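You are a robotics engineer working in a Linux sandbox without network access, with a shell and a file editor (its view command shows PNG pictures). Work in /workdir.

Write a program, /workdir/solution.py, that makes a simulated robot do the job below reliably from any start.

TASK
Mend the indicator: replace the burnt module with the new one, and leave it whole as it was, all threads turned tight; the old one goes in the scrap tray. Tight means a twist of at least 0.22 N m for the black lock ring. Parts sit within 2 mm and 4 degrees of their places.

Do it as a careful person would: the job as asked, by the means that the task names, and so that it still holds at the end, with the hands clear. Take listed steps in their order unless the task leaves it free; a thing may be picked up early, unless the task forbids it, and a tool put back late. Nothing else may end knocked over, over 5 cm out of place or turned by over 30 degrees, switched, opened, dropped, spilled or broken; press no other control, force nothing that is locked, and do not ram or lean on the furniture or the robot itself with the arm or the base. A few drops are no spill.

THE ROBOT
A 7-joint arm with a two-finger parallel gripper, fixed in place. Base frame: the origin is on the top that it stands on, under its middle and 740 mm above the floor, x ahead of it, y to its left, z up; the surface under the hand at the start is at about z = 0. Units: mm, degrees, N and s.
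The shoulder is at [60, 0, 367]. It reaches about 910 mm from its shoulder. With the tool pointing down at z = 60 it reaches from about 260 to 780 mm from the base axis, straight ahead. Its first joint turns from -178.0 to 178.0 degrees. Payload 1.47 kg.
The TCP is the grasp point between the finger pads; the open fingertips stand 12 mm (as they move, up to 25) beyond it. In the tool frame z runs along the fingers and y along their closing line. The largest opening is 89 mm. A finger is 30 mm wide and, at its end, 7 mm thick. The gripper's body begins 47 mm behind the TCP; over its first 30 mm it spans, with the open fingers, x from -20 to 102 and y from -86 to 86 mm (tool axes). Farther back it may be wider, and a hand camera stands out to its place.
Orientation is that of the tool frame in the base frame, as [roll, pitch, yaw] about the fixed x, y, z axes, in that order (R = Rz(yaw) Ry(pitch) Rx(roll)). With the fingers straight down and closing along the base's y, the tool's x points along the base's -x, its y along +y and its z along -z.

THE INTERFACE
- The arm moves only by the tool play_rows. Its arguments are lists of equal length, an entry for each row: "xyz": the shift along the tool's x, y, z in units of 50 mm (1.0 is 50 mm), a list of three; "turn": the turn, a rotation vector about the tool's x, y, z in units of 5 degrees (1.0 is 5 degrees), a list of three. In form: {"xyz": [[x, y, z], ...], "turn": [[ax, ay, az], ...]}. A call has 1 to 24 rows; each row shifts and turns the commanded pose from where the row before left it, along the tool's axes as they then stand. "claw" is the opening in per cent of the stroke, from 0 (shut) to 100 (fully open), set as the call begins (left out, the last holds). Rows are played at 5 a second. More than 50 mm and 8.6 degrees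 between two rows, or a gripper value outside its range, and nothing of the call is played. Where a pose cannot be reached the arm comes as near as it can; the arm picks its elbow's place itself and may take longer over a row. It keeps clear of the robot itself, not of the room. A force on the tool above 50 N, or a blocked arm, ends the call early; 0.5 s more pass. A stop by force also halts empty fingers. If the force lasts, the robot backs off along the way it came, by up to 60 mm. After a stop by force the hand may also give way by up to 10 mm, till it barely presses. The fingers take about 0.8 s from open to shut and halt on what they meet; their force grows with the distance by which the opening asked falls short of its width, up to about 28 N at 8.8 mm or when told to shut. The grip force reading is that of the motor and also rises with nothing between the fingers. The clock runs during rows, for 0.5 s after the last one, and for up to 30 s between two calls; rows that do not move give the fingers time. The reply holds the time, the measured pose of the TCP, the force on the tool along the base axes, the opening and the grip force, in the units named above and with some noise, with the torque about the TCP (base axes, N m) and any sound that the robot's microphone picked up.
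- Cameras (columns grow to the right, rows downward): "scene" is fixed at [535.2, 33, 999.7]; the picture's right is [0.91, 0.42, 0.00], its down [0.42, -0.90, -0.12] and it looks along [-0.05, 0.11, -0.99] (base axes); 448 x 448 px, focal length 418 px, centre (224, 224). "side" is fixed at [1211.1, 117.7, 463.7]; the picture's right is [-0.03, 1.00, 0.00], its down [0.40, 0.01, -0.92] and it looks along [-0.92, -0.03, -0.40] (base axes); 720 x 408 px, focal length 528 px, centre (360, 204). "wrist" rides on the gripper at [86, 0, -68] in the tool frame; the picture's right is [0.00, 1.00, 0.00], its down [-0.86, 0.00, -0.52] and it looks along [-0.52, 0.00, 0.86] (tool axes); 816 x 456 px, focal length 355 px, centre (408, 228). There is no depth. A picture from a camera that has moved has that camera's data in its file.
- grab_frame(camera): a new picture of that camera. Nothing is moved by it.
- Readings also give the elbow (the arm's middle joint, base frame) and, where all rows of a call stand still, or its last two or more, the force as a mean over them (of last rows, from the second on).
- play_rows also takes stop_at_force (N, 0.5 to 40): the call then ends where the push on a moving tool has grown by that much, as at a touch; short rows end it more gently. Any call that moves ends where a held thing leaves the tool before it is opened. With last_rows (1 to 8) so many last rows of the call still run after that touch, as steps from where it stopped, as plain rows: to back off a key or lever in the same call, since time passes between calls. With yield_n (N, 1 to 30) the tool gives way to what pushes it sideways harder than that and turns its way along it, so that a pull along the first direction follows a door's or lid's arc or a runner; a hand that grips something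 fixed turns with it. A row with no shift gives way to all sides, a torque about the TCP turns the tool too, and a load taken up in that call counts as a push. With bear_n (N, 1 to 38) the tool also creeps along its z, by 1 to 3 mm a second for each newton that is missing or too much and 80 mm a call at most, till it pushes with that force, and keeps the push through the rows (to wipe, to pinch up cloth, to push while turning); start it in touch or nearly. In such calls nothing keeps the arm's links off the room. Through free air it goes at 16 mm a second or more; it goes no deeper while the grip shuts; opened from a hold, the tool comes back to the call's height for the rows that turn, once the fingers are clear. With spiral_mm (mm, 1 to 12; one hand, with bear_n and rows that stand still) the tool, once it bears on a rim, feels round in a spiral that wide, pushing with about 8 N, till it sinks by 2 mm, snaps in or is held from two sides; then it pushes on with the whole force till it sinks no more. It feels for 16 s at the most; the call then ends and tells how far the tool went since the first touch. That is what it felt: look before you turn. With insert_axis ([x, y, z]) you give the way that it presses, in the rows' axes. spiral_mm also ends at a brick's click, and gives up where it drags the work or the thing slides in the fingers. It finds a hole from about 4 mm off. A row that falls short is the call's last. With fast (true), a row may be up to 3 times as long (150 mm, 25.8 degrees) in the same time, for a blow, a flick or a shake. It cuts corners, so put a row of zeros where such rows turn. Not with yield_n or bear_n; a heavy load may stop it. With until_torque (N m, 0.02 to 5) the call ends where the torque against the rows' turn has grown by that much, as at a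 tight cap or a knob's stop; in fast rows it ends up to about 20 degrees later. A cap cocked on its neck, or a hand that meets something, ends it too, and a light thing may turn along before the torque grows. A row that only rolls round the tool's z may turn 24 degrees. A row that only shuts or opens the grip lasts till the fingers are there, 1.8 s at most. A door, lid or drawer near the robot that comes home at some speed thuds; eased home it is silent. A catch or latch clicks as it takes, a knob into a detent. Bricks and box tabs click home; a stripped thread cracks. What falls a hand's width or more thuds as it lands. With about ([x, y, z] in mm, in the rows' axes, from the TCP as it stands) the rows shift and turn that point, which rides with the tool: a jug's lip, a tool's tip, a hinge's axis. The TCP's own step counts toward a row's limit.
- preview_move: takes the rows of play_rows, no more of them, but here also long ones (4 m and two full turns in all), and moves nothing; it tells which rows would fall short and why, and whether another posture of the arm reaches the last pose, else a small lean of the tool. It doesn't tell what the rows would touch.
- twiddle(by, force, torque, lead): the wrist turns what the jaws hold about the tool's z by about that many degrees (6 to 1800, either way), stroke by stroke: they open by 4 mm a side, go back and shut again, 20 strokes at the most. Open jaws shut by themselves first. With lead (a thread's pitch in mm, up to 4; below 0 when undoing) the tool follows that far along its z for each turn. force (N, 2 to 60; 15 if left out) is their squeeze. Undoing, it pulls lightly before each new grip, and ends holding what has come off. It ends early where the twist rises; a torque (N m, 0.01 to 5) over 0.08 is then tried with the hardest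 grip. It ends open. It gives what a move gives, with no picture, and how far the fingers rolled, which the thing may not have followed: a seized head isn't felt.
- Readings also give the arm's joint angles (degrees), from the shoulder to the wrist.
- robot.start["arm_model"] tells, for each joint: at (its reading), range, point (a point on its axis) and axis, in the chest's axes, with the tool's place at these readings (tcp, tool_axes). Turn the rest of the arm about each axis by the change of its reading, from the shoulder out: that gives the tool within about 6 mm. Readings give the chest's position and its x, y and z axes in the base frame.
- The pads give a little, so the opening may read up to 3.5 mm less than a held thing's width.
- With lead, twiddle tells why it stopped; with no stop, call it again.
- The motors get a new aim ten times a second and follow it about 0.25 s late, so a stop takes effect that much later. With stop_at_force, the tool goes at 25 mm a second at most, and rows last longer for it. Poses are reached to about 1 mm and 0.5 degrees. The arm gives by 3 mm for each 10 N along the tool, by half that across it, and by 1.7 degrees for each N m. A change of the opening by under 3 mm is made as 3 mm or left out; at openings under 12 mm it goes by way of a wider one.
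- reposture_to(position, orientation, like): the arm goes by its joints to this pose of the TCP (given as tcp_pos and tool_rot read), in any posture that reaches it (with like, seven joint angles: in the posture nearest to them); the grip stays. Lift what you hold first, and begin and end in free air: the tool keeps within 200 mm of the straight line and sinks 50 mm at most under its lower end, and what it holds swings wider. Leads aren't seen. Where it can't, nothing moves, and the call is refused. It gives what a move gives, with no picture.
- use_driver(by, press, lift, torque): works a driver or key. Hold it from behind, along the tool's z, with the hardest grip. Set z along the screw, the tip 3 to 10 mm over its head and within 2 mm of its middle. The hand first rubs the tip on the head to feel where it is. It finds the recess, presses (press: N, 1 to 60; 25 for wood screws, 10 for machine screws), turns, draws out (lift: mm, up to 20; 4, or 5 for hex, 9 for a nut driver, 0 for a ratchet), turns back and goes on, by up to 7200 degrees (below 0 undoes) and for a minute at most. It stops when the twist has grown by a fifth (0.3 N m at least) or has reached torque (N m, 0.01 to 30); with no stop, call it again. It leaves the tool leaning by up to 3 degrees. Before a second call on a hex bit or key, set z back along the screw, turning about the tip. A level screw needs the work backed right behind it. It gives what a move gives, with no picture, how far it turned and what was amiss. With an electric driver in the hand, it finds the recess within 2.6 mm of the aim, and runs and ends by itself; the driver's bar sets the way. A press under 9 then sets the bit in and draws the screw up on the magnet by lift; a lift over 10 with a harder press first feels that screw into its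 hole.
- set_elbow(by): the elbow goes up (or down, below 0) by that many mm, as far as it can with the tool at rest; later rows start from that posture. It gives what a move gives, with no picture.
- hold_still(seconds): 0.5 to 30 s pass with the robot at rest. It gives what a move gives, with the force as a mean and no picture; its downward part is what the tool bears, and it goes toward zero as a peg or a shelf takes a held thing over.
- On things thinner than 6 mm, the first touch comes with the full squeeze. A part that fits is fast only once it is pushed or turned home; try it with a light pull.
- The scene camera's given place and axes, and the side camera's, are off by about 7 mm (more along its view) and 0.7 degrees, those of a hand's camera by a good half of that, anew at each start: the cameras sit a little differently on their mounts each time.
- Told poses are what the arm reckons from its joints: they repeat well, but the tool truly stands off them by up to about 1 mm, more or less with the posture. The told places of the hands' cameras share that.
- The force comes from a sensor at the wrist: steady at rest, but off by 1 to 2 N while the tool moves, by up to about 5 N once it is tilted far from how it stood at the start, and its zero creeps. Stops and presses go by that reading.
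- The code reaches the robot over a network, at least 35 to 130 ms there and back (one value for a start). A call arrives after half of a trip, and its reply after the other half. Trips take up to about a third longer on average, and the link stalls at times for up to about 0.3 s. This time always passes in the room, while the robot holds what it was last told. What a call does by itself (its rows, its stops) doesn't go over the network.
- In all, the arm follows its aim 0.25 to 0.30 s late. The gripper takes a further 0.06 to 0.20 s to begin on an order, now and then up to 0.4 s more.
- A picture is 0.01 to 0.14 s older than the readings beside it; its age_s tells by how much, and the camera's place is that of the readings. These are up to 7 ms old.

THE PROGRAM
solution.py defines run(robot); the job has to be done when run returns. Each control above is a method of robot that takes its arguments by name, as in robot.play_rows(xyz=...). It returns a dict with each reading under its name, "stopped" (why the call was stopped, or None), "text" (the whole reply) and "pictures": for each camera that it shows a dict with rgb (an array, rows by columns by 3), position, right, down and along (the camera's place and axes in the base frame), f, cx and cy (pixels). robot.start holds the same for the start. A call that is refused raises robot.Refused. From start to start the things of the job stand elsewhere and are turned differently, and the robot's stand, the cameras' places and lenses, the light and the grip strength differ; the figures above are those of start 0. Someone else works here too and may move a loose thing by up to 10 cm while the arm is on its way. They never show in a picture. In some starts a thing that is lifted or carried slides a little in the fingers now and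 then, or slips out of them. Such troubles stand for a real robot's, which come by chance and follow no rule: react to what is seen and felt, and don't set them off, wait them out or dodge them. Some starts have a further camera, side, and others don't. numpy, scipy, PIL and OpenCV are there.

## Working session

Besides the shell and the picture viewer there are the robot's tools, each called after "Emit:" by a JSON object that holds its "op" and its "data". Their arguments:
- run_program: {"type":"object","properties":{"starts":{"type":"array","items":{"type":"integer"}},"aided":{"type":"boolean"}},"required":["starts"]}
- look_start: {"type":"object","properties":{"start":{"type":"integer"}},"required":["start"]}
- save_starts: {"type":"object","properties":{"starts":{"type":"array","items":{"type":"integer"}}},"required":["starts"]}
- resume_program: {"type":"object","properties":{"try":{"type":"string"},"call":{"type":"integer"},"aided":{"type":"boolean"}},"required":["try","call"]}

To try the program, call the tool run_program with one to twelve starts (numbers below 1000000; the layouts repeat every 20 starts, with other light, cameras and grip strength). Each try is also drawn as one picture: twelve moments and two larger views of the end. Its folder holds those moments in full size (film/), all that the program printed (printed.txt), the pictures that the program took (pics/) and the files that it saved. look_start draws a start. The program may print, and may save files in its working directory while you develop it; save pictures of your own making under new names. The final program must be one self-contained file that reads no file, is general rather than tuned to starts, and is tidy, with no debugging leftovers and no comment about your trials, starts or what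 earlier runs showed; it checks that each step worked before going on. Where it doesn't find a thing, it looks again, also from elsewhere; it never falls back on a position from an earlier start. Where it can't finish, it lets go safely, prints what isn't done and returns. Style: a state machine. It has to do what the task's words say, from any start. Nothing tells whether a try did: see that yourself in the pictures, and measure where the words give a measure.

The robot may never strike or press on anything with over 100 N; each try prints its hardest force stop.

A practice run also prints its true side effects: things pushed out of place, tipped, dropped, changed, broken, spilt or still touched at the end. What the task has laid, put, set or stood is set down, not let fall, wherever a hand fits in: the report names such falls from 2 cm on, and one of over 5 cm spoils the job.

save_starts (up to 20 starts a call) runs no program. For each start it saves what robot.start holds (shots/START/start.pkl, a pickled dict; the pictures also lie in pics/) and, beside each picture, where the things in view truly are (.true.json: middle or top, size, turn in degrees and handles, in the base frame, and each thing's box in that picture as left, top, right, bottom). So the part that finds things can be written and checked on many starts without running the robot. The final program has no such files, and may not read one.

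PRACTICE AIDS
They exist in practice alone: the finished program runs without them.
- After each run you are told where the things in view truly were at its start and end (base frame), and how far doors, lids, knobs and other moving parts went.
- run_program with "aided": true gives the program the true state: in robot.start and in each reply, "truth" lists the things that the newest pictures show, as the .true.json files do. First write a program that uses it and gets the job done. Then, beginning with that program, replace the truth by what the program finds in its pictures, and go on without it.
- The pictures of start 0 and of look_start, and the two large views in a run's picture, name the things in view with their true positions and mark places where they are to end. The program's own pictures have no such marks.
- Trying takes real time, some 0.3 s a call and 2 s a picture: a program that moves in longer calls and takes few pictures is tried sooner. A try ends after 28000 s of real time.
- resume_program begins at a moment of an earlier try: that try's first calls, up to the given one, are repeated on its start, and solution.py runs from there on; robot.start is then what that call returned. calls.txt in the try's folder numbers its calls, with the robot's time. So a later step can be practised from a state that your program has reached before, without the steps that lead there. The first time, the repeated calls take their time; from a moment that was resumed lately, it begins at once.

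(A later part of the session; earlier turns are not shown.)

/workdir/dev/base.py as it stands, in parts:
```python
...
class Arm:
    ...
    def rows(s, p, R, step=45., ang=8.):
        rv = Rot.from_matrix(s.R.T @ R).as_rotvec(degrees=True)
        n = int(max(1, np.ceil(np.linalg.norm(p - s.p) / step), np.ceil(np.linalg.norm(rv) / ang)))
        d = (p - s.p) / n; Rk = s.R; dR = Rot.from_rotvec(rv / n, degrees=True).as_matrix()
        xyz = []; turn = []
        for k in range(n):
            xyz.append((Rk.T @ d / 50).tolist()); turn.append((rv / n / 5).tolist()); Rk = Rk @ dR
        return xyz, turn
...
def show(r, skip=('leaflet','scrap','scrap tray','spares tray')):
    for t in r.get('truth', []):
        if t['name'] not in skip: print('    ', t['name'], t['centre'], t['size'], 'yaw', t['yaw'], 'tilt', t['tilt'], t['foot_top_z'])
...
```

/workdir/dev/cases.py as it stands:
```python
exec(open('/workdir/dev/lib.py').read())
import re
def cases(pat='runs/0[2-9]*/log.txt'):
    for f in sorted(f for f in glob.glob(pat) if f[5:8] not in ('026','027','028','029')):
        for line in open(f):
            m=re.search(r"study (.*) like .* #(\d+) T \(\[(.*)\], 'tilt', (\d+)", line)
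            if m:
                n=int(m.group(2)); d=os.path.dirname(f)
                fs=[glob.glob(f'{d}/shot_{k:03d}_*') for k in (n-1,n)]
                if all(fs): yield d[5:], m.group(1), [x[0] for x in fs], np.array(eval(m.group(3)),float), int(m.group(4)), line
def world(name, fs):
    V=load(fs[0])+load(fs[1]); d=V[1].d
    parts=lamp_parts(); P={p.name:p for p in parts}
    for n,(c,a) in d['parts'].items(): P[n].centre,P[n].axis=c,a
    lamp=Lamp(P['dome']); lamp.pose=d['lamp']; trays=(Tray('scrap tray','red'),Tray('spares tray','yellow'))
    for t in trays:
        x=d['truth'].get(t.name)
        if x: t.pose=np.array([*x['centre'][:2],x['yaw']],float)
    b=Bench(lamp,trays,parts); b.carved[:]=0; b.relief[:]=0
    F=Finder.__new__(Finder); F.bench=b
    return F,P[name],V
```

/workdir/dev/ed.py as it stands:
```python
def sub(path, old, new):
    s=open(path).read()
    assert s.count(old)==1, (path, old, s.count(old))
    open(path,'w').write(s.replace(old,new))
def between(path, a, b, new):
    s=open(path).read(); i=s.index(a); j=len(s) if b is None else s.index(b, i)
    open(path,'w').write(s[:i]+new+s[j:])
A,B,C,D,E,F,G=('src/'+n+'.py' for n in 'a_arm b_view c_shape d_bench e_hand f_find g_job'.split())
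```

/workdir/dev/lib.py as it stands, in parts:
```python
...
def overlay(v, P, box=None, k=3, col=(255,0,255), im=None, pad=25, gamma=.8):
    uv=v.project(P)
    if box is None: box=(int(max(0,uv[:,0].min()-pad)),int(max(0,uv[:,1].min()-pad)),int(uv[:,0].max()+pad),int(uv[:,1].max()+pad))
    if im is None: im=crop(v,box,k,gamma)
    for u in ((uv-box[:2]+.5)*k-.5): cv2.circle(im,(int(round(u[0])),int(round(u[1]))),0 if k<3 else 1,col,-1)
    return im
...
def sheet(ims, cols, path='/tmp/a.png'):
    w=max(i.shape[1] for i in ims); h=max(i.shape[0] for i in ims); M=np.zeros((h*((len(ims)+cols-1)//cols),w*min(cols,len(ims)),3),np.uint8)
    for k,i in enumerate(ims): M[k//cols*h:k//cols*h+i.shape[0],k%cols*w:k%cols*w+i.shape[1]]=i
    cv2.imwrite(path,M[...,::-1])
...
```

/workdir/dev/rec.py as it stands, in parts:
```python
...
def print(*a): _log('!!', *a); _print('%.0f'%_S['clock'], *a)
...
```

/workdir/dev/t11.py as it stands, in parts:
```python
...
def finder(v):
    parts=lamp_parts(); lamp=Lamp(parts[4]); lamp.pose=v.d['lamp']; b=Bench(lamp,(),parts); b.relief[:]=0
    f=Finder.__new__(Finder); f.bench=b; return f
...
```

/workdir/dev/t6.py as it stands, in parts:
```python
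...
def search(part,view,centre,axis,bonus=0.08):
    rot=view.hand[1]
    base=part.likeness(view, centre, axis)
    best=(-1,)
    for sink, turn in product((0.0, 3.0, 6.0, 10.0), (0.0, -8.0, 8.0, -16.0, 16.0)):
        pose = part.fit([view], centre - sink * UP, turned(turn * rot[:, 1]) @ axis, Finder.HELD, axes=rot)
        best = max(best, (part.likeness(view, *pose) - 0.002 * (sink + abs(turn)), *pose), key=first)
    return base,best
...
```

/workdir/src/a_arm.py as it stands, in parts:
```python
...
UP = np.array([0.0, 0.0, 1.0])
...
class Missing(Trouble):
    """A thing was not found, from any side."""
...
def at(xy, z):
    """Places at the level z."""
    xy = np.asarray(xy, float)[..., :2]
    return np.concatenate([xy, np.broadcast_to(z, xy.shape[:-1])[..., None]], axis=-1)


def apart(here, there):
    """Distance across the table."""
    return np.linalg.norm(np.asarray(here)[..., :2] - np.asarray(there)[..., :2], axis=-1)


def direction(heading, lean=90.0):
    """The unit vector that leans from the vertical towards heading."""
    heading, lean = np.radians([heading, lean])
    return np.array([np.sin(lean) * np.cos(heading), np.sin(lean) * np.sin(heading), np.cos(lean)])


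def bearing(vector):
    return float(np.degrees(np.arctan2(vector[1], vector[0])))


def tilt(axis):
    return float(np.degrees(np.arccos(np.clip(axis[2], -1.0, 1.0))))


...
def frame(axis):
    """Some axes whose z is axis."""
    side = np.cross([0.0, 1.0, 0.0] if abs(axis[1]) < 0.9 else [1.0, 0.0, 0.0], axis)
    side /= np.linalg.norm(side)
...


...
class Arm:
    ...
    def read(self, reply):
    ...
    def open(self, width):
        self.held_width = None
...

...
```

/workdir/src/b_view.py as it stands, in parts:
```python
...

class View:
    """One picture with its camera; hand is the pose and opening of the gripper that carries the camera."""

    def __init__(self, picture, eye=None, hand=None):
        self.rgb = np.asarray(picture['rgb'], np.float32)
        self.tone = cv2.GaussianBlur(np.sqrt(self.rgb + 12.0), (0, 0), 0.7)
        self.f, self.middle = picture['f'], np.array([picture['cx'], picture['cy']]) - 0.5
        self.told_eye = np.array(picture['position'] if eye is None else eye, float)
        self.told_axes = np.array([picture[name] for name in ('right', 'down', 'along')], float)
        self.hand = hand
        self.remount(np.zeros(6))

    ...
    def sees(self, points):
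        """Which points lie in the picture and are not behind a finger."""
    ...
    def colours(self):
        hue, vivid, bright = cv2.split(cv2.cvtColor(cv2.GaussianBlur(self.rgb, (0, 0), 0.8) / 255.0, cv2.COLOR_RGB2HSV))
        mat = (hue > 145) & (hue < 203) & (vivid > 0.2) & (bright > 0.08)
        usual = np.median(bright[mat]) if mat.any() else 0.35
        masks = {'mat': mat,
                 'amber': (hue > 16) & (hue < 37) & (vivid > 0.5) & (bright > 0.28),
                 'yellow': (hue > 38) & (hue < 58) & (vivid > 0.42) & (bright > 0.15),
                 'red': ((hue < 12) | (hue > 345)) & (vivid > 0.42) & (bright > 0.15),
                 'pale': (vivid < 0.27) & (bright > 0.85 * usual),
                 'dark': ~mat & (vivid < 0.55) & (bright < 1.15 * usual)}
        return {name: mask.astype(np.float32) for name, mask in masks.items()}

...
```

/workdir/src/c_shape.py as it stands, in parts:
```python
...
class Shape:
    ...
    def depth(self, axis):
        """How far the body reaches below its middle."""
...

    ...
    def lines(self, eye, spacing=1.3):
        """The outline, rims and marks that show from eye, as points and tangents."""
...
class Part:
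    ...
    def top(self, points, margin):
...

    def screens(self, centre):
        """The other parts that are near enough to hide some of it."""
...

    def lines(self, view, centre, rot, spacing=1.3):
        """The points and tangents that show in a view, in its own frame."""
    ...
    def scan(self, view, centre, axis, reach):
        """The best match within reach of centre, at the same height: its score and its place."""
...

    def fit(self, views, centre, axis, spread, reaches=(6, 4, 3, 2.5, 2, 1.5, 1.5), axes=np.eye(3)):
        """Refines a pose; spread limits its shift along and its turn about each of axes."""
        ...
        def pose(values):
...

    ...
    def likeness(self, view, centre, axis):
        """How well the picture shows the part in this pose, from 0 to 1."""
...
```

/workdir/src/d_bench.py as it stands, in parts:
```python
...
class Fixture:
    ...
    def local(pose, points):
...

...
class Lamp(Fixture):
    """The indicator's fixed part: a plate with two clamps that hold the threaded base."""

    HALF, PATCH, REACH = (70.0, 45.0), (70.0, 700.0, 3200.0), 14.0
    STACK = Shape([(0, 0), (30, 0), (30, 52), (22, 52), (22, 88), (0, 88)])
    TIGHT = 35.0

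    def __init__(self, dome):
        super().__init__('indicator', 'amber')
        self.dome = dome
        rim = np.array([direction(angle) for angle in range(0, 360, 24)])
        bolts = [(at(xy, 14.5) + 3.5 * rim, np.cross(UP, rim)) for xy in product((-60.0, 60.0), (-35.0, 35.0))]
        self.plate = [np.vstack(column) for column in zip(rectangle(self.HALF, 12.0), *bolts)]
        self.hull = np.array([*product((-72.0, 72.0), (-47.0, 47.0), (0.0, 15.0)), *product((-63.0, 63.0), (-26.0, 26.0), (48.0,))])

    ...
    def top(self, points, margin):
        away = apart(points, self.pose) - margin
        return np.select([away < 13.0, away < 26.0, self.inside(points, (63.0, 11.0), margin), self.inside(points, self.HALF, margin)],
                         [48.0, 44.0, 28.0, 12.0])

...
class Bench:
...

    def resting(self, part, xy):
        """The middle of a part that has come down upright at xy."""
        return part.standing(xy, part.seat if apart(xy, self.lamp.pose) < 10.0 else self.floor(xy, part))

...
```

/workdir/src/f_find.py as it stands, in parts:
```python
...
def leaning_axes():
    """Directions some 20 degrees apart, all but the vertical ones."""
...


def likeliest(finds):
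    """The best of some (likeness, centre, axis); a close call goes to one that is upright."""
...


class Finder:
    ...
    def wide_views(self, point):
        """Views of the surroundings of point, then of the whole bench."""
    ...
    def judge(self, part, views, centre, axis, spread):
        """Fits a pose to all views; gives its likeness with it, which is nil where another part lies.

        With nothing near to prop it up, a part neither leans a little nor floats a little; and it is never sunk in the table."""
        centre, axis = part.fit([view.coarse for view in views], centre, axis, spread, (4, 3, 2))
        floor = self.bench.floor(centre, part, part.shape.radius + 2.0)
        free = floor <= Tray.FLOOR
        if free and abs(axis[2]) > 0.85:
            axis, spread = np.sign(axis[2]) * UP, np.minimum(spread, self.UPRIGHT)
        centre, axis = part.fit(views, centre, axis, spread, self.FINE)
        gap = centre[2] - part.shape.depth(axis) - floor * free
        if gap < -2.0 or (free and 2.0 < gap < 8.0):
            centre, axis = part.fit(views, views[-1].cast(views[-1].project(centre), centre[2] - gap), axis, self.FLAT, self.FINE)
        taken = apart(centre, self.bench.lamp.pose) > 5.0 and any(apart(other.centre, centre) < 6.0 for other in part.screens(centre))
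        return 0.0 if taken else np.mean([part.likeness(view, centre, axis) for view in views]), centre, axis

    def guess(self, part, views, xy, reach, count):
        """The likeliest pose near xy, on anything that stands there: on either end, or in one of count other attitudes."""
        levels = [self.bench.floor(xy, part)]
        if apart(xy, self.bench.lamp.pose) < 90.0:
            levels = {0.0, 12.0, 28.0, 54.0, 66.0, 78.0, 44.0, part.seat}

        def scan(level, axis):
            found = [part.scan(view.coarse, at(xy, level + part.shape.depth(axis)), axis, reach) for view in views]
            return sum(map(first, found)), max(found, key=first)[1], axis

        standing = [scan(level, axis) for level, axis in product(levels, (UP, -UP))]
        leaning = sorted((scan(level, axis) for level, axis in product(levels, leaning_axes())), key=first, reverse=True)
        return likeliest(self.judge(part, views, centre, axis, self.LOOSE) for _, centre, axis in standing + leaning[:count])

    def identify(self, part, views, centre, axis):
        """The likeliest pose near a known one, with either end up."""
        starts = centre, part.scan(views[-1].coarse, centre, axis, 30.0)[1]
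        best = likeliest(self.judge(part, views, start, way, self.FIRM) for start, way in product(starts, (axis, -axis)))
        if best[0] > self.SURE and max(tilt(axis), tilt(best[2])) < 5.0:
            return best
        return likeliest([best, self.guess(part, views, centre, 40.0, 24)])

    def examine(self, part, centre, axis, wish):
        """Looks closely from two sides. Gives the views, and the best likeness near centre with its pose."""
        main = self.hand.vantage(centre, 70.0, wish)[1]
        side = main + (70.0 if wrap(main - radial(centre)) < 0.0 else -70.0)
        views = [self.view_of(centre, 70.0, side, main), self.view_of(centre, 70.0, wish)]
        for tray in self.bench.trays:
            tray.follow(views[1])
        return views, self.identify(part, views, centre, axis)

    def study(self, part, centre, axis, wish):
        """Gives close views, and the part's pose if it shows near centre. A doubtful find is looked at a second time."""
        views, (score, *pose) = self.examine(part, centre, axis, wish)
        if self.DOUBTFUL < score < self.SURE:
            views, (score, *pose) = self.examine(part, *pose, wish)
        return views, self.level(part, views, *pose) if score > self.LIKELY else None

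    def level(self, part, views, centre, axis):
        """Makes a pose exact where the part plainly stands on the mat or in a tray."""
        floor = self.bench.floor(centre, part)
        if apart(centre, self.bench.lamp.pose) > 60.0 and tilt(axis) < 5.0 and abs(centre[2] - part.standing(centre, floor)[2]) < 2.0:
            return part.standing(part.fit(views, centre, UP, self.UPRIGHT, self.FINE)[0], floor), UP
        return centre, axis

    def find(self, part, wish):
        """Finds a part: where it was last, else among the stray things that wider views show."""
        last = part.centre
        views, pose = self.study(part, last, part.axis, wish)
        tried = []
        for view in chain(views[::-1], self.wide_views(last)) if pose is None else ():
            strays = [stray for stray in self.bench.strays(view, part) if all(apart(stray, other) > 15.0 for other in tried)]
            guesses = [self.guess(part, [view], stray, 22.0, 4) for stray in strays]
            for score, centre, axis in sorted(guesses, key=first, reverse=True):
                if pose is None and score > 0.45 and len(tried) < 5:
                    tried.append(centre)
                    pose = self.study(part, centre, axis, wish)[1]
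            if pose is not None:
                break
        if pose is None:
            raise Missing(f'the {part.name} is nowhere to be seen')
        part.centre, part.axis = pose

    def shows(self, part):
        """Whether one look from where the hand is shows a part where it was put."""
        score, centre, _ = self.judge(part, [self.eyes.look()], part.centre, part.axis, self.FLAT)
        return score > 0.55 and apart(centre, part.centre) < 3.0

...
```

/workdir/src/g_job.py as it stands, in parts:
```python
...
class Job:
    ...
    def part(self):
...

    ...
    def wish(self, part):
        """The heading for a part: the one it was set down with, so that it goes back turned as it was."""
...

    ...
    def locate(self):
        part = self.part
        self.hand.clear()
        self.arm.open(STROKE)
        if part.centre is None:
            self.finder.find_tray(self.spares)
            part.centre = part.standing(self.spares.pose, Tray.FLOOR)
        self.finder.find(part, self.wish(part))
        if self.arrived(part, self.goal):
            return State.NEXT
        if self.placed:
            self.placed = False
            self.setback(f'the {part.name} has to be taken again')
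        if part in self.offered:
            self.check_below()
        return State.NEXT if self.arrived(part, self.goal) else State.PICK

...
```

```bash
cd /workdir; cp -r src old/src7; python3 - <<'E'
exec(open('dev/ed.py').read())
sub(B, '''class View:
    """One picture''', '''def shades(rgb):
    """Hue, vividness and brightness, and which pixels have the colour of the mat."""
    hue, vivid, bright = cv2.split(cv2.cvtColor(rgb / 255.0, cv2.COLOR_RGB2HSV))
    return hue, vivid, bright, (hue > 145) & (hue < 203) & (vivid > 0.2) & (bright > 0.08)


def balanced(rgb):
    """Takes the colour cast out of a picture and brightens a dim one, going by the mat where it has no sheen."""
    small = cv2.resize(rgb, None, fx=0.25, fy=0.25, interpolation=cv2.INTER_AREA)
    _, vivid, _, mat = shades(small)
    if mat.mean() < 0.2:
        return rgb
    green = np.median(small[mat & (vivid >= np.median(vivid[mat]))], axis=0)
    return rgb * np.float32((0.5, 1.0, 0.94) * np.clip(80.0, green[1], 1.7 * green[1]) / green)


class View:
    """One picture''')
sub(B, "self.rgb = np.asarray(picture['rgb'], np.float32)", "self.rgb = balanced(np.asarray(picture['rgb'], np.float32))")
sub(B, """        hue, vivid, bright = cv2.split(cv2.cvtColor(cv2.GaussianBlur(self.rgb, (0, 0), 0.8) / 255.0, cv2.COLOR_RGB2HSV))
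        mat = (hue > 145) & (hue < 203) & (vivid > 0.2) & (bright > 0.08)
""", """        hue, vivid, bright, mat = shades(cv2.GaussianBlur(self.rgb, (0, 0), 0.8))
""")
s=open(B).read().replace("np.float32((0.5, 1.0, 0.94) * np.clip(80.0, green[1], 1.7 * green[1]) / green)","np.float32((0.5, 1.0, 0.94) / green * np.clip(80.0, green[1], 1.7 * green[1]))"); open(B,'w').write(s)
E
cat > dev/t_true.py <<'E'
exec(open('/workdir/dev/cases.py').read())
import collections
if sys.argv[1]=='0': balanced=lambda x: x
d=collections.defaultdict(list)
for run,name,fs,c,t,line in cases():
    if t>5 or run[:3] in ('033','034'): continue
    F,p,V=world(name,fs)
    if not all(v.sees(c) for v in V): continue
    cc,ax=p.fit(V,c,UP,F.UPRIGHT,F.FINE)
    if run[:3]=='035' and p.centre is not None and apart(p.centre,c)>5: continue
    d[name,c[2]>30].append((round(float(np.mean([p.likeness(v,cc,ax) for v in V])),2),run+'#'+V[1].label[:3]))
for k,v in sorted(d.items()):
    v.sort(); print(k,len(v),np.percentile([x[0] for x in v],[0,5,50,100]),v[:3])
E
(python3 dev/t_true.py 0 > /tmp/t0 &  python3 dev/t_true.py 1 > /tmp/t1; wait); cat /tmp/t0; echo; cat /tmp/t1
```

```text
('burnt module', np.False_) 19 [0.82 0.82 0.83 0.93] [(0.82, '030_start32#027'), (0.82, '035_start251#081'), (0.82, '035_start251#087')]
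('diffuser', np.False_) 44 [0.81 0.82 0.88 0.94] [(0.81, '030_start33#044'), (0.81, '030_start33#046'), (0.82, '030_start27#040')]
('diffuser', np.True_) 42 [0.7  0.71 0.79 0.9 ] [(0.7, '035_start243#084'), (0.71, '025_start107#044'), (0.71, '035_start249#122')]
('dome', np.False_) 44 [0.82 0.92 0.95 0.97] [(0.82, '032_start221#046'), (0.92, '030_start20#046'), (0.92, '030_start27#046')]
('dome', np.True_) 80 [0.92 0.93 0.94 0.97] [(0.92, '025_start41#050'), (0.92, '030_start20#060'), (0.92, '032_start232#050')]
('lock ring', np.False_) 53 [0.49 0.51 0.73 0.81] [(0.49, '035_start241#016'), (0.5, '032_start255#016'), (0.5, '032_start255#058')]
('lock ring', np.True_) 73 [0.58 0.65 0.72 0.78] [(0.58, '025_start41#060'), (0.59, '025_start41#058'), (0.63, '032_start221#060')]
('new module', np.False_) 43 [0.77 0.78 0.83 0.91] [(0.77, '025_start106#029'), (0.78, '030_start106#028'), (0.78, '035_start249#028')]
('new module', np.True_) 44 [0.88 0.88 0.92 0.97] [(0.88, '032_start252#032'), (0.88, '035_start241#045'), (0.88, '035_start241#085')]
('reflector', np.False_) 46 [0.69 0.76 0.81 0.87] [(0.69, '032_start255#038'), (0.72, '032_start232#034'), (0.75, '035_start241#087')]
('reflector', np.True_) 54 [0.63 0.71 0.78 0.83] [(0.63, '025_start110#038'), (0.68, '030_start64#038'), (0.7, '025_start117#038')]

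('burnt module', np.False_) 19 [0.83 0.84 0.85 0.93] [(0.83, '030_start32#027'), (0.84, '035_start251#075'), (0.84, '035_start251#081')]
('diffuser', np.False_) 44 [0.81 0.82 0.88 0.94] [(0.81, '030_start33#044'), (0.81, '030_start33#046'), (0.82, '030_start27#040')]
('diffuser', np.True_) 42 [0.7  0.72 0.8  0.9 ] [(0.7, '035_start243#084'), (0.71, '025_start107#044'), (0.72, '035_start249#122')]
('dome', np.False_) 44 [0.82 0.92 0.95 0.97] [(0.82, '032_start221#046'), (0.92, '030_start20#046'), (0.92, '030_start27#046')]
('dome', np.True_) 80 [0.92 0.93 0.94 0.97] [(0.92, '025_start41#050'), (0.92, '030_start20#060'), (0.92, '032_start232#050')]
('lock ring', np.False_) 53 [0.6  0.64 0.74 0.82] [(0.6, '035_start241#016'), (0.63, '025_start32#015'), (0.64, '025_start32#013')]
('lock ring', np.True_) 73 [0.58 0.64 0.72 0.79] [(0.58, '025_start41#060'), (0.59, '025_start41#058'), (0.62, '032_start221#060')]
('new module', np.False_) 43 [0.77 0.78 0.84 0.91] [(0.77, '025_start106#029'), (0.78, '030_start106#028'), (0.78, '035_start249#028')]
('new module', np.True_) 44 [0.88 0.89 0.92 0.97] [(0.88, '032_start252#032'), (0.88, '035_start249#032'), (0.89, '032_start232#032')]
('reflector', np.False_) 46 [0.7  0.77 0.82 0.87] [(0.7, '032_start255#038'), (0.72, '032_start232#034'), (0.77, '025_start110#034')]
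('reflector', np.True_) 54 [0.61 0.72 0.78 0.83] [(0.61, '025_start110#038'), (0.68, '030_start64#038'), (0.7, '025_start117#038')]
```

```bash
cd /workdir; python3 - <<'E'
exec(open('dev/ed.py').read())
sub(F, '''        """Fits a pose to all views; gives its likeness with it, which is nil where another part lies.
''','''        """Fits a pose to all views; gives its likeness with it, which is nil where there is no room for the part.
''')
sub(F, '''        taken = apart(centre, self.bench.lamp.pose) > 5.0 and any(apart(other.centre, centre) < 6.0 for other in part.screens(centre))
        return 0.0 if taken else np.mean([part.likeness(view, centre, axis) for view in views]), centre, axis
''','''        return self.bench.admits(part, centre, axis) * np.mean([part.likeness(view, centre, axis) for view in views]), centre, axis
''')
sub(D, '''    def resting(self, part, xy):''','''    def admits(self, part, centre, axis):
        """Whether a part can lie so: neither sunk in the lamp nor, outside it, in the place of another."""
        hull = part.hull(centre, axis)
        taken = apart(centre, self.lamp.pose) > 5.0 and any(apart(other.centre, centre) < 6.0 for other in part.screens(centre))
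        return not taken and (np.minimum(self.lamp.top(hull, -3.5), Lamp.DECK) - hull[:, 2]).max() < 4.0

    def resting(self, part, xy):''')
sub(D, "    TIGHT = 35.0\n", "    DECK, TIGHT = 44.0, 35.0\n")
sub(D, "[48.0, 44.0, 28.0, 12.0])", "[48.0, self.DECK, 28.0, 12.0])")
sub(F, "78.0, 44.0, part.seat}", "78.0, Lamp.DECK, part.seat}")
E
cat > dev/t_ph.py <<'E'
exec(open('/workdir/dev/cases.py').read())
import collections
k=int(sys.argv[1]); n=collections.Counter(); i=0
for run,name,fs,c,t,line in cases('runs/0[23][05]*/log.txt'):
    raw=np.array(re.search(r'raw \[(.*?)\]',line).group(1).split(),float)
    if np.linalg.norm(raw-c)<3 and not (name=='lock ring' and c[2]>30 and 10<t): continue
    n[run,name]+=1
    if n[run,name] not in (1,2,3,6) or run=='030_start33': continue
    i+=1
    if i%2!=k: continue
    F,p,V=world(name,fs)
    if p.centre is None: continue
    t0=time.time(); r=F.identify(p,V,p.centre,p.axis)
    print(run,name,V[1].label[:3],'was',re.search(r'like (\S+)',line).group(1),'now %.2f'%r[0],F.bench.lamp.local(F.bench.lamp.pose,r[1]),'tilt %.0f'%tilt(r[2]),'T',F.bench.lamp.local(F.bench.lamp.pose,c),t,'%.0fs'%(time.time()-t0),flush=True)
E
(python3 dev/t_ph.py 0 > /tmp/t0 &  python3 dev/t_ph.py 1 > /tmp/t1; wait); cat /tmp/t0 /tmp/t1 | sort
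```

```text
035_start240 dome 065 was 0.00/0.01 now 0.00 [-26.54   1.35  65.53] tilt 1 T [-91.34  13.89  24.  ] 157 25s
035_start240 lock ring 087 was 0.29/0.86 now 0.86 [ 7.52 -1.55 73.4 ] tilt 45 T [ 7.61 -1.44 73.  ] 45 35s
035_start240 reflector 044 was 0.02/0.36 now 0.15 [17.19 -7.02 64.19] tilt 2 T [-59.7  -94.22  12.  ] 0 26s
035_start241 diffuser 056 was 0.01/0.45 now 0.45 [-0.03 -0.56 57.62] tilt 1 T [-67.52 134.12   8.  ] 180 14s
035_start241 diffuser 058 was 0.45/0.50 now 0.43 [-0.04 -0.68 57.58] tilt 2 T [-67.52 134.12   8.  ] 180 15s
035_start241 diffuser 063 was 0.37/0.37 now 0.43 [-117.3  -161.74    9.16] tilt 180 T [-67.52 134.12   8.  ] 180 4s
035_start241 diffuser 069 was 0.40/0.44 now 0.40 [-118.12 -158.12    7.85] tilt 0 T [-67.52 134.12   8.  ] 180 4s
035_start241 reflector 041 was 0.11/0.39 now 0.36 [ 2.08 -8.02 56.26] tilt 1 T [-127.12   77.7    12.  ] 0 20s
035_start241 reflector 077 was 0.26/0.50 now 0.26 [-1.38 -0.9  55.71] tilt 2 T [-116.41 -163.23   12.  ] 0 20s
035_start241 reflector 079 was 0.26/0.36 now 0.35 [10.43 -2.42 55.57] tilt 4 T [-116.41 -163.23   12.  ] 0 21s
035_start243 diffuser 047 was 0.08/0.35 now 0.36 [-9.12  2.97 50.64] tilt 2 T [ 97.42 -56.41   8.  ] 180 22s
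035_start243 lock ring 012 was 0.05/0.36 now 0.17 [-18.81  -2.66  49.75] tilt 3 T [-105.69  -11.89    8.  ] 180 36s
035_start243 lock ring 095 was 0.00/0.54 now 0.29 [10.03  3.31 69.89] tilt 129 T [  5.99 123.38   8.  ] 0 34s
035_start243 lock ring 097 was 0.18/0.60 now 0.04 [ 1.31 -0.91 71.5 ] tilt 4 T [  5.99 123.38   8.  ] 0 32s
035_start243 lock ring 103 was 0.59/0.60 now 0.60 [-0.52  0.28 49.08] tilt 8 T [  5.99 123.38   8.  ] 0 32s
035_start243 reflector 023 was 0.00/0.32 now 0.22 [-36.5    5.11  57.56] tilt 6 T [ 60.95 141.51  12.  ] 0 25s
035_start247 dome 049 was 0.00/0.00 now 0.00 [37.56  6.38 87.57] tilt 7 T [134.58  29.87  22.  ] 96 28s
035_start247 lock ring 069 was 0.00/0.46 now 0.47 [ 1.28 -0.25 56.39] tilt 174 T [-61.04 102.24   8.  ] 180 24s
035_start247 lock ring 071 was 0.32/0.61 now 0.18 [-0.25 -0.82 71.38] tilt 4 T [-61.04 102.24   8.  ] 180 27s
035_start247 lock ring 073 was 0.57/0.61 now 0.47 [ 1.37 -0.13 47.27] tilt 1 T [-61.04 102.24   8.  ] 180 30s
035_start247 lock ring 079 was 0.55/0.56 now 0.27 [ 8.64 -5.16 53.9 ] tilt 176 T [-61.04 102.24   8.  ] 180 34s
035_start249 diffuser 043 was 0.06/0.50 now 0.50 [ 0.34  0.67 58.13] tilt 1 T [ -5.1  -74.75   8.  ] 180 15s
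035_start249 diffuser 045 was 0.40/0.49 now 0.34 [ 0.03 -0.2  56.42] tilt 4 T [ -5.1  -74.75   8.  ] 180 17s
035_start249 diffuser 050 was 0.22/0.27 now 0.28 [-125.87  -11.58    9.56] tilt 0 T [ -5.1  -74.75   8.  ] 180 5s
035_start249 lock ring 133 was 0.12/0.59 now 0.58 [-3.64  0.98 67.  ] tilt 30 T [-6.64 -4.76 73.  ] 44 21s
035_start249 lock ring 135 was 0.52/0.61 now 0.38 [-3.57  8.57 59.8 ] tilt 2 T [-6.64 -4.76 73.  ] 44 29s
035_start249 lock ring 137 was 0.62/0.62 now 0.40 [-3.44 10.84 50.47] tilt 9 T [-6.64 -4.76 73.  ] 44 35s
035_start249 lock ring 143 was 0.62/0.62 now 0.25 [-5.95 22.86 52.31] tilt 1 T [-6.64 -4.76 73.  ] 44 33s
035_start249 reflector 060 was 0.19/0.46 now 0.44 [ 8.8   1.64 56.17] tilt 1 T [-121.58  -12.64   12.  ] 0 19s
035_start249 reflector 062 was 0.44/0.49 now 0.45 [10.46  2.14 56.82] tilt 8 T [-121.58  -12.64   12.  ] 0 21s
035_start249 reflector 064 was 0.47/0.47 now 0.47 [10.27  2.19 55.65] tilt 10 T [-121.58  -12.64   12.  ] 0 18s
035_start249 reflector 070 was 0.50/0.50 now 0.49 [10.18  2.08 56.19] tilt 12 T [-121.58  -12.64   12.  ] 0 19s
035_start251 burnt module 030 was 0.01/0.59 now 0.55 [ 2.98 -0.3  50.27] tilt 12 T [ -6.51 139.92   7.  ] 0 10s
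035_start251 burnt module 032 was 0.69/0.71 now 0.33 [ 5.61 10.14 59.25] tilt 7 T [ -6.51 139.92   7.  ] 0 12s
035_start251 burnt module 034 was 0.59/0.60 now 0.47 [ 3.87 -0.18 48.9 ] tilt 4 T [ -6.51 139.92   7.  ] 0 12s
035_start251 burnt module 040 was 0.62/0.76 now 0.30 [ 4.92  8.82 58.35] tilt 5 T [ -6.51 139.92   7.  ] 0 13s
035_start251 dome 015 was 0.00/0.00 now 0.00 [-23.93  10.13  24.94] tilt 9 T [  82.62 -102.78   22.  ] 96 26s
035_start254 lock ring 012 was 0.00/0.56 now 0.41 [-0.16 -2.85 50.06] tilt 175 T [88.4 68.2 14. ] 168 38s
035_start254 lock ring 014 was 0.00/0.60 now 0.17 [-3.37 -0.58 50.92] tilt 179 T [88.4 68.2 14. ] 168 41s
035_start254 lock ring 016 was 0.66/0.69 now 0.20 [10.59  1.28 53.11] tilt 179 T [88.4 68.2 14. ] 168 33s
035_start254 lock ring 022 was 0.66/0.66 now 0.22 [10.14  1.04 52.62] tilt 175 T [88.4 68.2 14. ] 168 17s
035_start257 burnt module 028 was 0.01/0.36 now 0.33 [  3.51 -18.16  57.26] tilt 3 T [  19.35 -180.2    11.  ] 90 14s
035_start257 burnt module 038 was 0.00/0.22 now 0.32 [ 21.69 -37.18  41.  ] tilt 36 T [  19.35 -180.2    11.  ] 90 3s
035_start257 burnt module 048 was 0.02/0.33 now 0.35 [12.87 -7.71 65.06] tilt 142 T [  19.35 -180.2    11.  ] 90 14s
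035_start257 burnt module 068 was 0.01/0.38 now 0.33 [  3.76 -21.35  60.13] tilt 5 T [  19.35 -180.2    11.  ] 90 5s
```

```bash
cd /workdir; python3 - <<'E'
exec(open('dev/ed.py').read())
sub(F, '''            return sum(map(first, found)), max(found, key=first)[1], axis
''','''            centre = max(found, key=first)[1]
            return self.bench.admits(part, centre, axis) * sum(map(first, found)), centre, axis
''')
E
(python3 dev/t_ph.py 0 > /tmp/t0 &  python3 dev/t_ph.py 1 > /tmp/t1; wait); cat /tmp/t0 /tmp/t1 | sort | awk '$0 ~ /now 0\.(4[5-9]|[5-9])/ || /249 lock/'
```

```text
035_start240 lock ring 087 was 0.29/0.86 now 0.86 [ 7.52 -1.55 73.4 ] tilt 45 T [ 7.61 -1.44 73.  ] 45 32s
035_start241 diffuser 056 was 0.01/0.45 now 0.45 [-0.03 -0.56 57.62] tilt 1 T [-67.52 134.12   8.  ] 180 14s
035_start241 diffuser 058 was 0.45/0.50 now 0.48 [-1.38 -0.26 56.93] tilt 151 T [-67.52 134.12   8.  ] 180 14s
035_start243 lock ring 103 was 0.59/0.60 now 0.60 [-0.52  0.28 49.08] tilt 8 T [  5.99 123.38   8.  ] 0 29s
035_start247 lock ring 069 was 0.00/0.46 now 0.47 [ 1.28 -0.25 56.39] tilt 174 T [-61.04 102.24   8.  ] 180 21s
035_start247 lock ring 073 was 0.57/0.61 now 0.47 [ 1.37 -0.13 47.27] tilt 1 T [-61.04 102.24   8.  ] 180 31s
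035_start249 diffuser 043 was 0.06/0.50 now 0.50 [ 0.34  0.67 58.13] tilt 1 T [ -5.1  -74.75   8.  ] 180 15s
035_start249 diffuser 045 was 0.40/0.49 now 0.47 [-0.81  0.79 52.73] tilt 176 T [ -5.1  -74.75   8.  ] 180 19s
035_start249 lock ring 133 was 0.12/0.59 now 0.58 [-3.64  0.98 67.  ] tilt 30 T [-6.64 -4.76 73.  ] 44 22s
035_start249 lock ring 135 was 0.52/0.61 now 0.47 [-3.67 -1.54 59.93] tilt 163 T [-6.64 -4.76 73.  ] 44 31s
035_start249 lock ring 137 was 0.62/0.62 now 0.40 [-3.44 10.84 50.47] tilt 9 T [-6.64 -4.76 73.  ] 44 35s
035_start249 lock ring 143 was 0.62/0.62 now 0.36 [-3.26 13.93 54.39] tilt 15 T [-6.64 -4.76 73.  ] 44 34s
035_start249 reflector 062 was 0.44/0.49 now 0.45 [10.46  2.14 56.82] tilt 8 T [-121.58  -12.64   12.  ] 0 18s
035_start249 reflector 064 was 0.47/0.47 now 0.47 [10.27  2.19 55.65] tilt 10 T [-121.58  -12.64   12.  ] 0 19s
035_start249 reflector 070 was 0.50/0.50 now 0.49 [10.18  2.08 56.19] tilt 12 T [-121.58  -12.64   12.  ] 0 17s
035_start251 burnt module 030 was 0.01/0.59 now 0.55 [ 3.01 -0.4  50.54] tilt 13 T [ -6.51 139.92   7.  ] 0 10s
035_start251 burnt module 032 was 0.69/0.71 now 0.59 [ 1.86  5.58 53.38] tilt 30 T [ -6.51 139.92   7.  ] 0 12s
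035_start251 burnt module 034 was 0.59/0.60 now 0.55 [ 5.92 -0.28 54.01] tilt 26 T [ -6.51 139.92   7.  ] 0 11s
035_start251 burnt module 040 was 0.62/0.76 now 0.59 [ 1.96  3.77 51.47] tilt 18 T [ -6.51 139.92   7.  ] 0 10s
035_start254 lock ring 016 was 0.66/0.69 now 0.46 [ 0.11  2.14 44.46] tilt 17 T [88.4 68.2 14. ] 168 34s
```

```bash
cd /workdir; cat > /tmp/v.py <<'E'
exec(open('/workdir/dev/cases.py').read())
F,p,V=world('lock ring',[glob.glob('runs/035_start249/shot_%d_*'%k)[0] for k in (132,133)])
r=F.identify(p,V,p.centre,p.axis); print(r)
for k in range(4):
    r=F.judge(p,V,r[1],r[2],F.LOOSE); print(r, tilt(r[2]))
T=np.array([284,444,73.])
b=max((F.judge(p,V,T,direction(h,44),F.LOOSE) for h in range(0,360,30)),key=first); print(b,tilt(b[2]),bearing(b[2]))
ims=[]
for v in V:
    for x in (r,b):
        P=x[1]+p.lines(v,x[1],frame(x[2]))[0]@frame(x[2]).T; ims.append(overlay(v,P,(270,60,560,350),2))
sheet(ims,2)
E
python3 /tmp/v.py
```

```text
(np.float64(0.5823322236537933), array([278.29, 447.04,  67.  ]), array([ 0.42, -0.28,  0.86]))
(np.float64(0.5660075843334198), array([280.2 , 447.81,  68.3 ]), array([ 0.45, -0.31,  0.84])) 32.833889009226986
(np.float64(0.5616706311702728), array([280.45, 447.95,  68.43]), array([ 0.45, -0.31,  0.84])) 33.03279917516496
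(np.float64(0.55784672498703), array([280.72, 447.89,  68.47]), array([ 0.42, -0.31,  0.85])) 31.46814516017627
(np.float64(0.5644964277744293), array([280.71, 447.82,  68.4 ]), array([ 0.4 , -0.3 ,  0.87])) 29.903688827838067
(np.float64(0.8157054781913757), array([282.91, 444.69,  72.81]), array([ 0.36, -0.6 ,  0.71])) 44.51588796781073 -59.46330284948711
```

View /tmp/a.png

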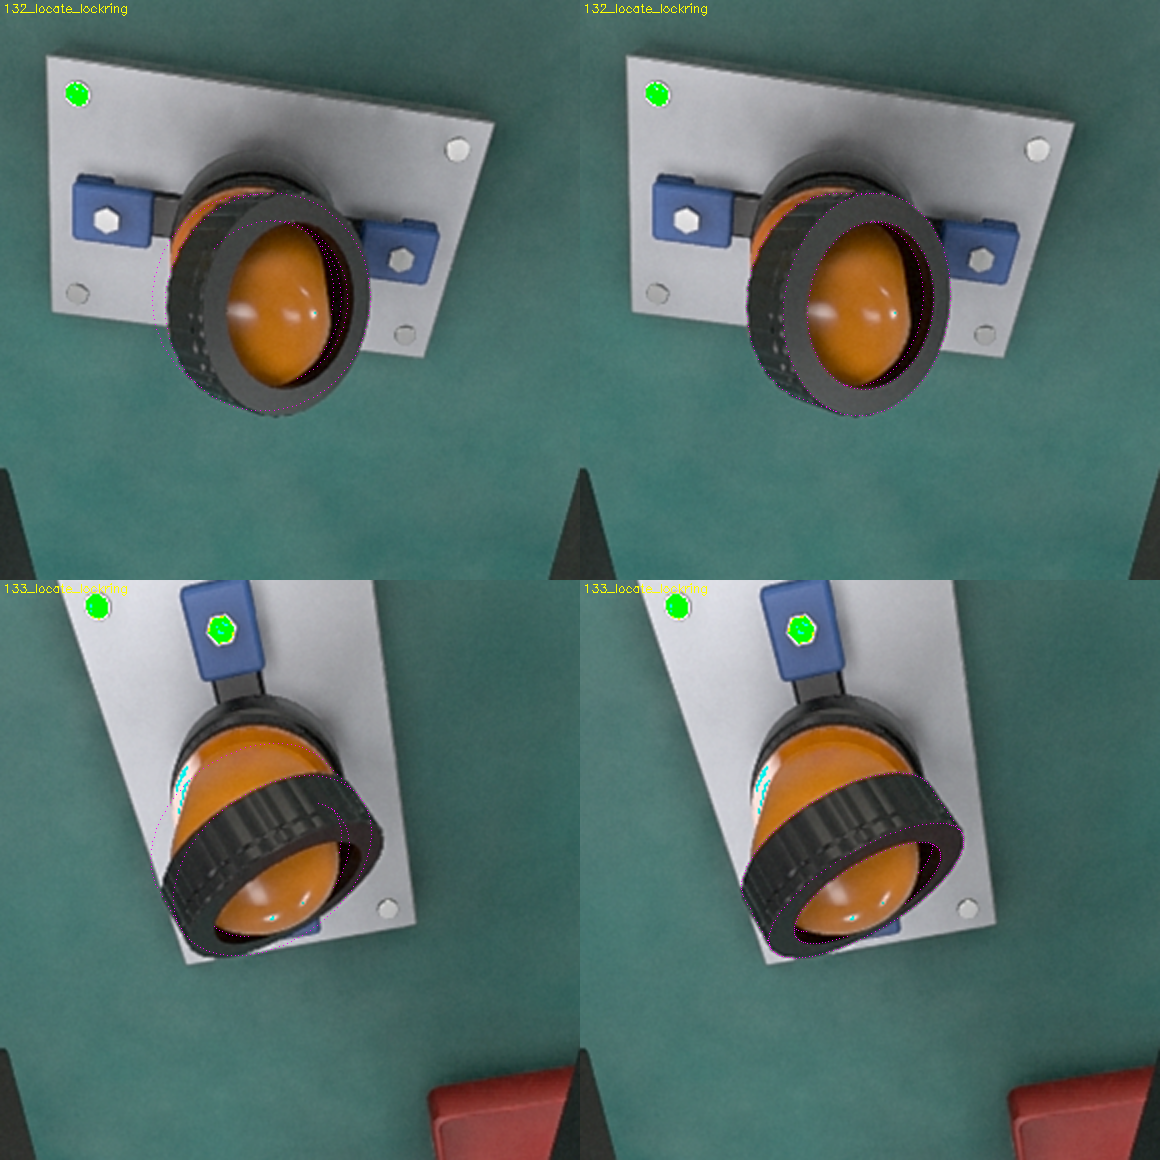

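```bash
cd /workdir; python3 - <<'E'
exec(open('dev/ed.py').read())
between(F, '    def identify(self', '    def examine(self', '''    def identify(self, part, views, centre, axis):
        """The likeliest pose near a known one, with either end up. Unless that is upright and plain, all attitudes are tried."""
        starts = centre, part.scan(views[-1].coarse, centre, axis, 30.0)[1]
        best = likeliest(self.judge(part, views, start, way, self.FIRM) for start, way in product(starts, (axis, -axis)))
        if best[0] > self.SURE and max(tilt(axis), tilt(best[2])) < 5.0:
            return best
        _, centre, axis = best = likeliest([best, self.guess(part, views, centre, 40.0, 24)])
        nearby = [frame(axis) @ direction(heading, 16.0) for heading in range(0, 360, 60)]
        return likeliest([best, *(self.judge(part, views, centre, way, self.LOOSE) for way in nearby)])

''')
between(F, '    def study(self', '    def level(self', '''    def study(self, part, centre, axis, wish):
        """Gives close views, and the best likeness near centre with its pose. A doubtful find is looked at a second time."""
        views, (score, *pose) = self.examine(part, centre, axis, wish)
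        if self.DOUBTFUL < score < self.SURE:
            views, (score, *pose) = self.examine(part, *pose, wish)
        return views, (score, *self.level(part, views, *pose))

''')
between(F, '    def find(self', '    def shows(self', '''    def find(self, part, wish, astray=False):
        """Finds a part: where it was last, else among the stray things that wider views show.

        One that may have gone astray is sought further unless it shows plainly, since the lamp's own rims resemble it."""
        last, tried, enough = part.centre, [], self.SURE if astray else self.LIKELY
        views, best = self.study(part, last, part.axis, wish)
        for view in chain(views[::-1], self.wide_views(last)) if best[0] < enough else ():
            strays = [stray for stray in self.bench.strays(view, part) if all(apart(stray, other) > 15.0 for other in tried)]
            guesses = [self.guess(part, [view], stray, 22.0, 4) for stray in strays]
            for score, centre, axis in sorted(guesses, key=first, reverse=True):
                if best[0] < enough and score > 0.45 and len(tried) < 5:
                    tried.append(centre)
                    best = max(best, self.study(part, centre, axis, wish)[1], key=first)
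            if best[0] >= enough:
                break
        if best[0] < self.LIKELY:
            raise Missing(f'the {part.name} is nowhere to be seen')
        _, part.centre, part.axis = best

''')
sub(G, "self.finder.find(part, self.wish(part))\n        if self.arrived", "self.finder.find(part, self.wish(part), astray=not self.placed)\n        if self.arrived")
E
(python3 dev/t_ph.py 0 > /tmp/t0 &  python3 dev/t_ph.py 1 > /tmp/t1; wait); cat /tmp/t0 /tmp/t1 | sort | awk '$0 ~ /now 0\.(4[5-9]|[5-9])/ || /249 lock/'
```

```text
035_start240 lock ring 087 was 0.29/0.86 now 0.86 [ 7.52 -1.55 73.4 ] tilt 45 T [ 7.61 -1.44 73.  ] 45 32s
035_start241 diffuser 056 was 0.01/0.45 now 0.45 [-0.03 -0.56 57.62] tilt 1 T [-67.52 134.12   8.  ] 180 15s
035_start241 diffuser 058 was 0.45/0.50 now 0.52 [-1.55  1.37 54.56] tilt 155 T [-67.52 134.12   8.  ] 180 15s
035_start243 lock ring 012 was 0.05/0.36 now 0.48 [ 1.16 -2.19 57.73] tilt 15 T [-105.69  -11.89    8.  ] 180 38s
035_start243 lock ring 095 was 0.00/0.54 now 0.45 [ 3.4   1.78 57.55] tilt 176 T [  5.99 123.38   8.  ] 0 34s
035_start243 lock ring 103 was 0.59/0.60 now 0.60 [-0.52  0.28 49.08] tilt 8 T [  5.99 123.38   8.  ] 0 31s
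035_start247 lock ring 069 was 0.00/0.46 now 0.52 [ 0.24 -0.18 55.51] tilt 170 T [-61.04 102.24   8.  ] 180 22s
035_start247 lock ring 073 was 0.57/0.61 now 0.47 [ 1.37 -0.13 47.27] tilt 1 T [-61.04 102.24   8.  ] 180 34s
035_start249 diffuser 043 was 0.06/0.50 now 0.50 [ 0.34  0.67 58.13] tilt 1 T [ -5.1  -74.75   8.  ] 180 15s
035_start249 diffuser 045 was 0.40/0.49 now 0.47 [-1.22  1.35 52.27] tilt 171 T [ -5.1  -74.75   8.  ] 180 17s
035_start249 lock ring 133 was 0.12/0.59 now 0.58 [-3.64  0.98 67.  ] tilt 30 T [-6.64 -4.76 73.  ] 44 22s
035_start249 lock ring 135 was 0.52/0.61 now 0.47 [-2.26 -1.92 61.16] tilt 158 T [-6.64 -4.76 73.  ] 44 30s
035_start249 lock ring 137 was 0.62/0.62 now 0.40 [-3.44 10.84 50.47] tilt 9 T [-6.64 -4.76 73.  ] 44 34s
035_start249 lock ring 143 was 0.62/0.62 now 0.36 [-3.26 13.93 54.39] tilt 15 T [-6.64 -4.76 73.  ] 44 31s
035_start249 reflector 062 was 0.44/0.49 now 0.45 [10.46  2.14 56.82] tilt 8 T [-121.58  -12.64   12.  ] 0 19s
035_start249 reflector 064 was 0.47/0.47 now 0.47 [10.27  2.19 55.65] tilt 10 T [-121.58  -12.64   12.  ] 0 17s
035_start249 reflector 070 was 0.50/0.50 now 0.49 [10.18  2.08 56.19] tilt 12 T [-121.58  -12.64   12.  ] 0 18s
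035_start251 burnt module 030 was 0.01/0.59 now 0.55 [ 3.01 -0.4  50.54] tilt 13 T [ -6.51 139.92   7.  ] 0 14s
035_start251 burnt module 032 was 0.69/0.71 now 0.60 [ 2.44  5.58 54.65] tilt 36 T [ -6.51 139.92   7.  ] 0 9s
035_start251 burnt module 034 was 0.59/0.60 now 0.55 [ 5.92 -0.28 54.01] tilt 26 T [ -6.51 139.92   7.  ] 0 13s
035_start251 burnt module 040 was 0.62/0.76 now 0.59 [ 1.96  3.77 51.47] tilt 18 T [ -6.51 139.92   7.  ] 0 14s
035_start254 lock ring 016 was 0.66/0.69 now 0.46 [ 0.11  2.14 44.46] tilt 17 T [88.4 68.2 14. ] 168 35s
```

```bash
cd /workdir; cat > /tmp/v.py <<'E'
exec(open('/workdir/dev/cases.py').read())
F,p,V=world('lock ring',[glob.glob('runs/035_start249/shot_%d_*'%k)[0] for k in (132,133)])
print(p.centre)
xy=p.centre; rows=[]
for level,axis in product((12,28,40,44,54,66,78),leaning_axes()):
    found=[p.scan(v.coarse,at(xy,level+p.shape.depth(axis)),axis,40.) for v in V]
    c=max(found,key=first)[1]
    rows.append((F.bench.admits(p,c,axis)*sum(map(first,found)),level,tilt(axis),bearing(axis),c,apart(found[0][1],found[1][1]),axis))
rows.sort(key=first,reverse=True)
for i,r in enumerate(rows[:200]):
    if i<14 or r[6]@direction(-59,44.5)>.96 and 40<=r[1]<=54:
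        j=F.judge(p,V,r[4],r[6],F.LOOSE)
        print(i,'%.2f %d tilt %d h %d'%r[:4],r[4],'%.1f'%r[5],'-> %.2f'%j[0],j[1],'%.0f %.0f'%(tilt(j[2]),bearing(j[2])))
E
python3 /tmp/v.py
```

```text
[285.67 441.83  95.2 ]
0 1.49 12 tilt 110 h 0 [324.03 419.49  41.71] 40.5 -> 0.03 [322.72 419.1   38.29] 108 1
1 1.44 40 tilt 14 h 59 [273.41 444.78  55.15] 4.8 -> 0.00 [276.78 445.34  56.96] 11 87
2 1.43 44 tilt 29 h -36 [277.46 446.26  65.14] 3.5 -> 0.58 [278.29 447.04  67.  ] 30 -34
3 1.42 44 tilt 14 h 59 [274.71 446.05  59.15] 3.1 -> 0.00 [275.33 445.92  60.57] 18 49
4 1.40 40 tilt 29 h 72 [283.51 448.29  61.08] 7.1 -> 0.00 [283.17 448.71  58.31] 30 59
5 1.40 40 tilt 150 h 180 [278.48 447.64  61.28] 1.9 -> 0.52 [279.61 449.5   60.24] 154 163
6 1.39 54 tilt 14 h 59 [279.9  447.59  69.15] 1.7 -> 0.49 [278.66 447.23  66.56] 15 54
7 1.37 40 tilt 14 h -59 [277.2  446.47  55.15] 6.4 -> 0.58 [279.43 446.98  56.79] 21 -41
8 1.37 44 tilt 14 h 119 [277.31 446.39  59.15] 2.8 -> 0.00 [277.75 444.96  56.34] 13 104
9 1.36 44 tilt 29 h 72 [277.46 446.26  65.08] 1.7 -> 0.00 [276.82 446.02  64.36] 38 53
10 1.36 44 tilt 150 h -108 [277.3  447.37  65.08] 2.8 -> 0.47 [277.04 447.8   64.9 ] 146 -110
11 1.35 44 tilt 150 h 180 [278.57 447.53  65.28] 4.4 -> 0.53 [279.33 448.97  65.8 ] 153 166
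12 1.35 44 tilt 29 h -72 [273.62 445.76  65.08] 9.3 -> 0.00 [269.87 444.33  57.81] 30 -55
13 1.35 54 tilt 14 h 0 [281.28 446.67  69.16] 1.3 -> 0.00 [279.94 445.15  64.72] 19 -5
58 1.20 54 tilt 50 h -51 [287.55 445.17  81.12] 5.6 -> 0.43 [287.01 445.99  78.54] 47 -57
130 1.04 54 tilt 50 h -77 [287.41 446.18  80.82] 11.9 -> 0.30 [287.67 446.39  78.47] 51 -80
```

```bash
cd /workdir; python3 - <<'E'
exec(open('dev/ed.py').read())
sub(D, "taken = apart(centre, self.lamp.pose) > 5.0 and", "taken = apart(centre, self.lamp.pose) > 10.0 and")
between(F, "        _, centre, axis = best = likeliest", "    def examine(self", '''        return likeliest([best, self.guess(part, views, centre, 40.0, 24)])

''')
E
python3 /tmp/v.py
```

```text
[285.67 441.83  95.2 ]
0 1.49 12 tilt 110 h 0 [324.03 419.49  41.71] 40.5 -> 0.03 [322.72 419.1   38.29] 108 1
1 1.44 40 tilt 14 h 59 [273.41 444.78  55.15] 4.8 -> 0.58 [276.78 445.34  56.96] 11 87
2 1.43 40 tilt 29 h -36 [276.07 446.18  61.14] 4.8 -> 0.51 [275.75 446.11  64.21] 32 -36
3 1.43 44 tilt 29 h -36 [277.46 446.26  65.14] 3.5 -> 0.58 [278.29 447.04  67.  ] 30 -34
4 1.42 44 tilt 14 h 59 [274.71 446.05  59.15] 3.1 -> 0.50 [275.33 445.92  60.57] 18 49
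5 1.42 40 tilt 29 h -72 [278.79 445.39  61.08] 5.2 -> 0.00 [276.62 444.43  54.2 ] 32 -63
6 1.40 40 tilt 29 h 72 [283.51 448.29  61.08] 7.1 -> 0.00 [283.17 448.71  58.31] 30 59
7 1.40 40 tilt 150 h 180 [278.48 447.64  61.28] 1.9 -> 0.52 [279.61 449.5   60.24] 154 163
8 1.39 40 tilt 14 h 119 [275.89 446.3   55.15] 5.3 -> 0.00 [276.47 444.96  51.9 ] 16 125
9 1.39 54 tilt 14 h 59 [279.9  447.59  69.15] 1.7 -> 0.49 [278.66 447.23  66.56] 15 54
10 1.39 40 tilt 150 h 144 [276.07 446.18  61.14] 6.9 -> 0.46 [276.12 446.3   64.62] 147 145
11 1.39 40 tilt 14 h 0 [275.89 446.3   55.16] 15.1 -> 0.00 [276.97 444.92  53.23] 12 26
12 1.37 40 tilt 14 h -59 [277.2  446.47  55.15] 6.4 -> 0.58 [279.43 446.98  56.79] 21 -41
13 1.37 44 tilt 14 h 119 [277.31 446.39  59.15] 2.8 -> 0.54 [277.75 444.96  56.34] 13 104
18 1.35 44 tilt 50 h -51 [280.23 445.39  71.12] 2.1 -> 0.82 [282.91 444.69  72.81] 45 -59
71 1.20 54 tilt 50 h -51 [287.55 445.17  81.12] 5.6 -> 0.43 [287.01 445.99  78.54] 47 -57
110 1.10 44 tilt 50 h -77 [281.45 445.56  70.82] 17.3 -> 0.49 [282.99 446.18  71.16] 49 -73
119 1.09 40 tilt 50 h -77 [280.16 445.47  66.82] 20.0 -> 0.49 [282.53 446.4   70.2 ] 50 -75
148 1.04 54 tilt 50 h -77 [287.41 446.18  80.82] 11.9 -> 0.30 [287.67 446.39  78.47] 51 -80
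```

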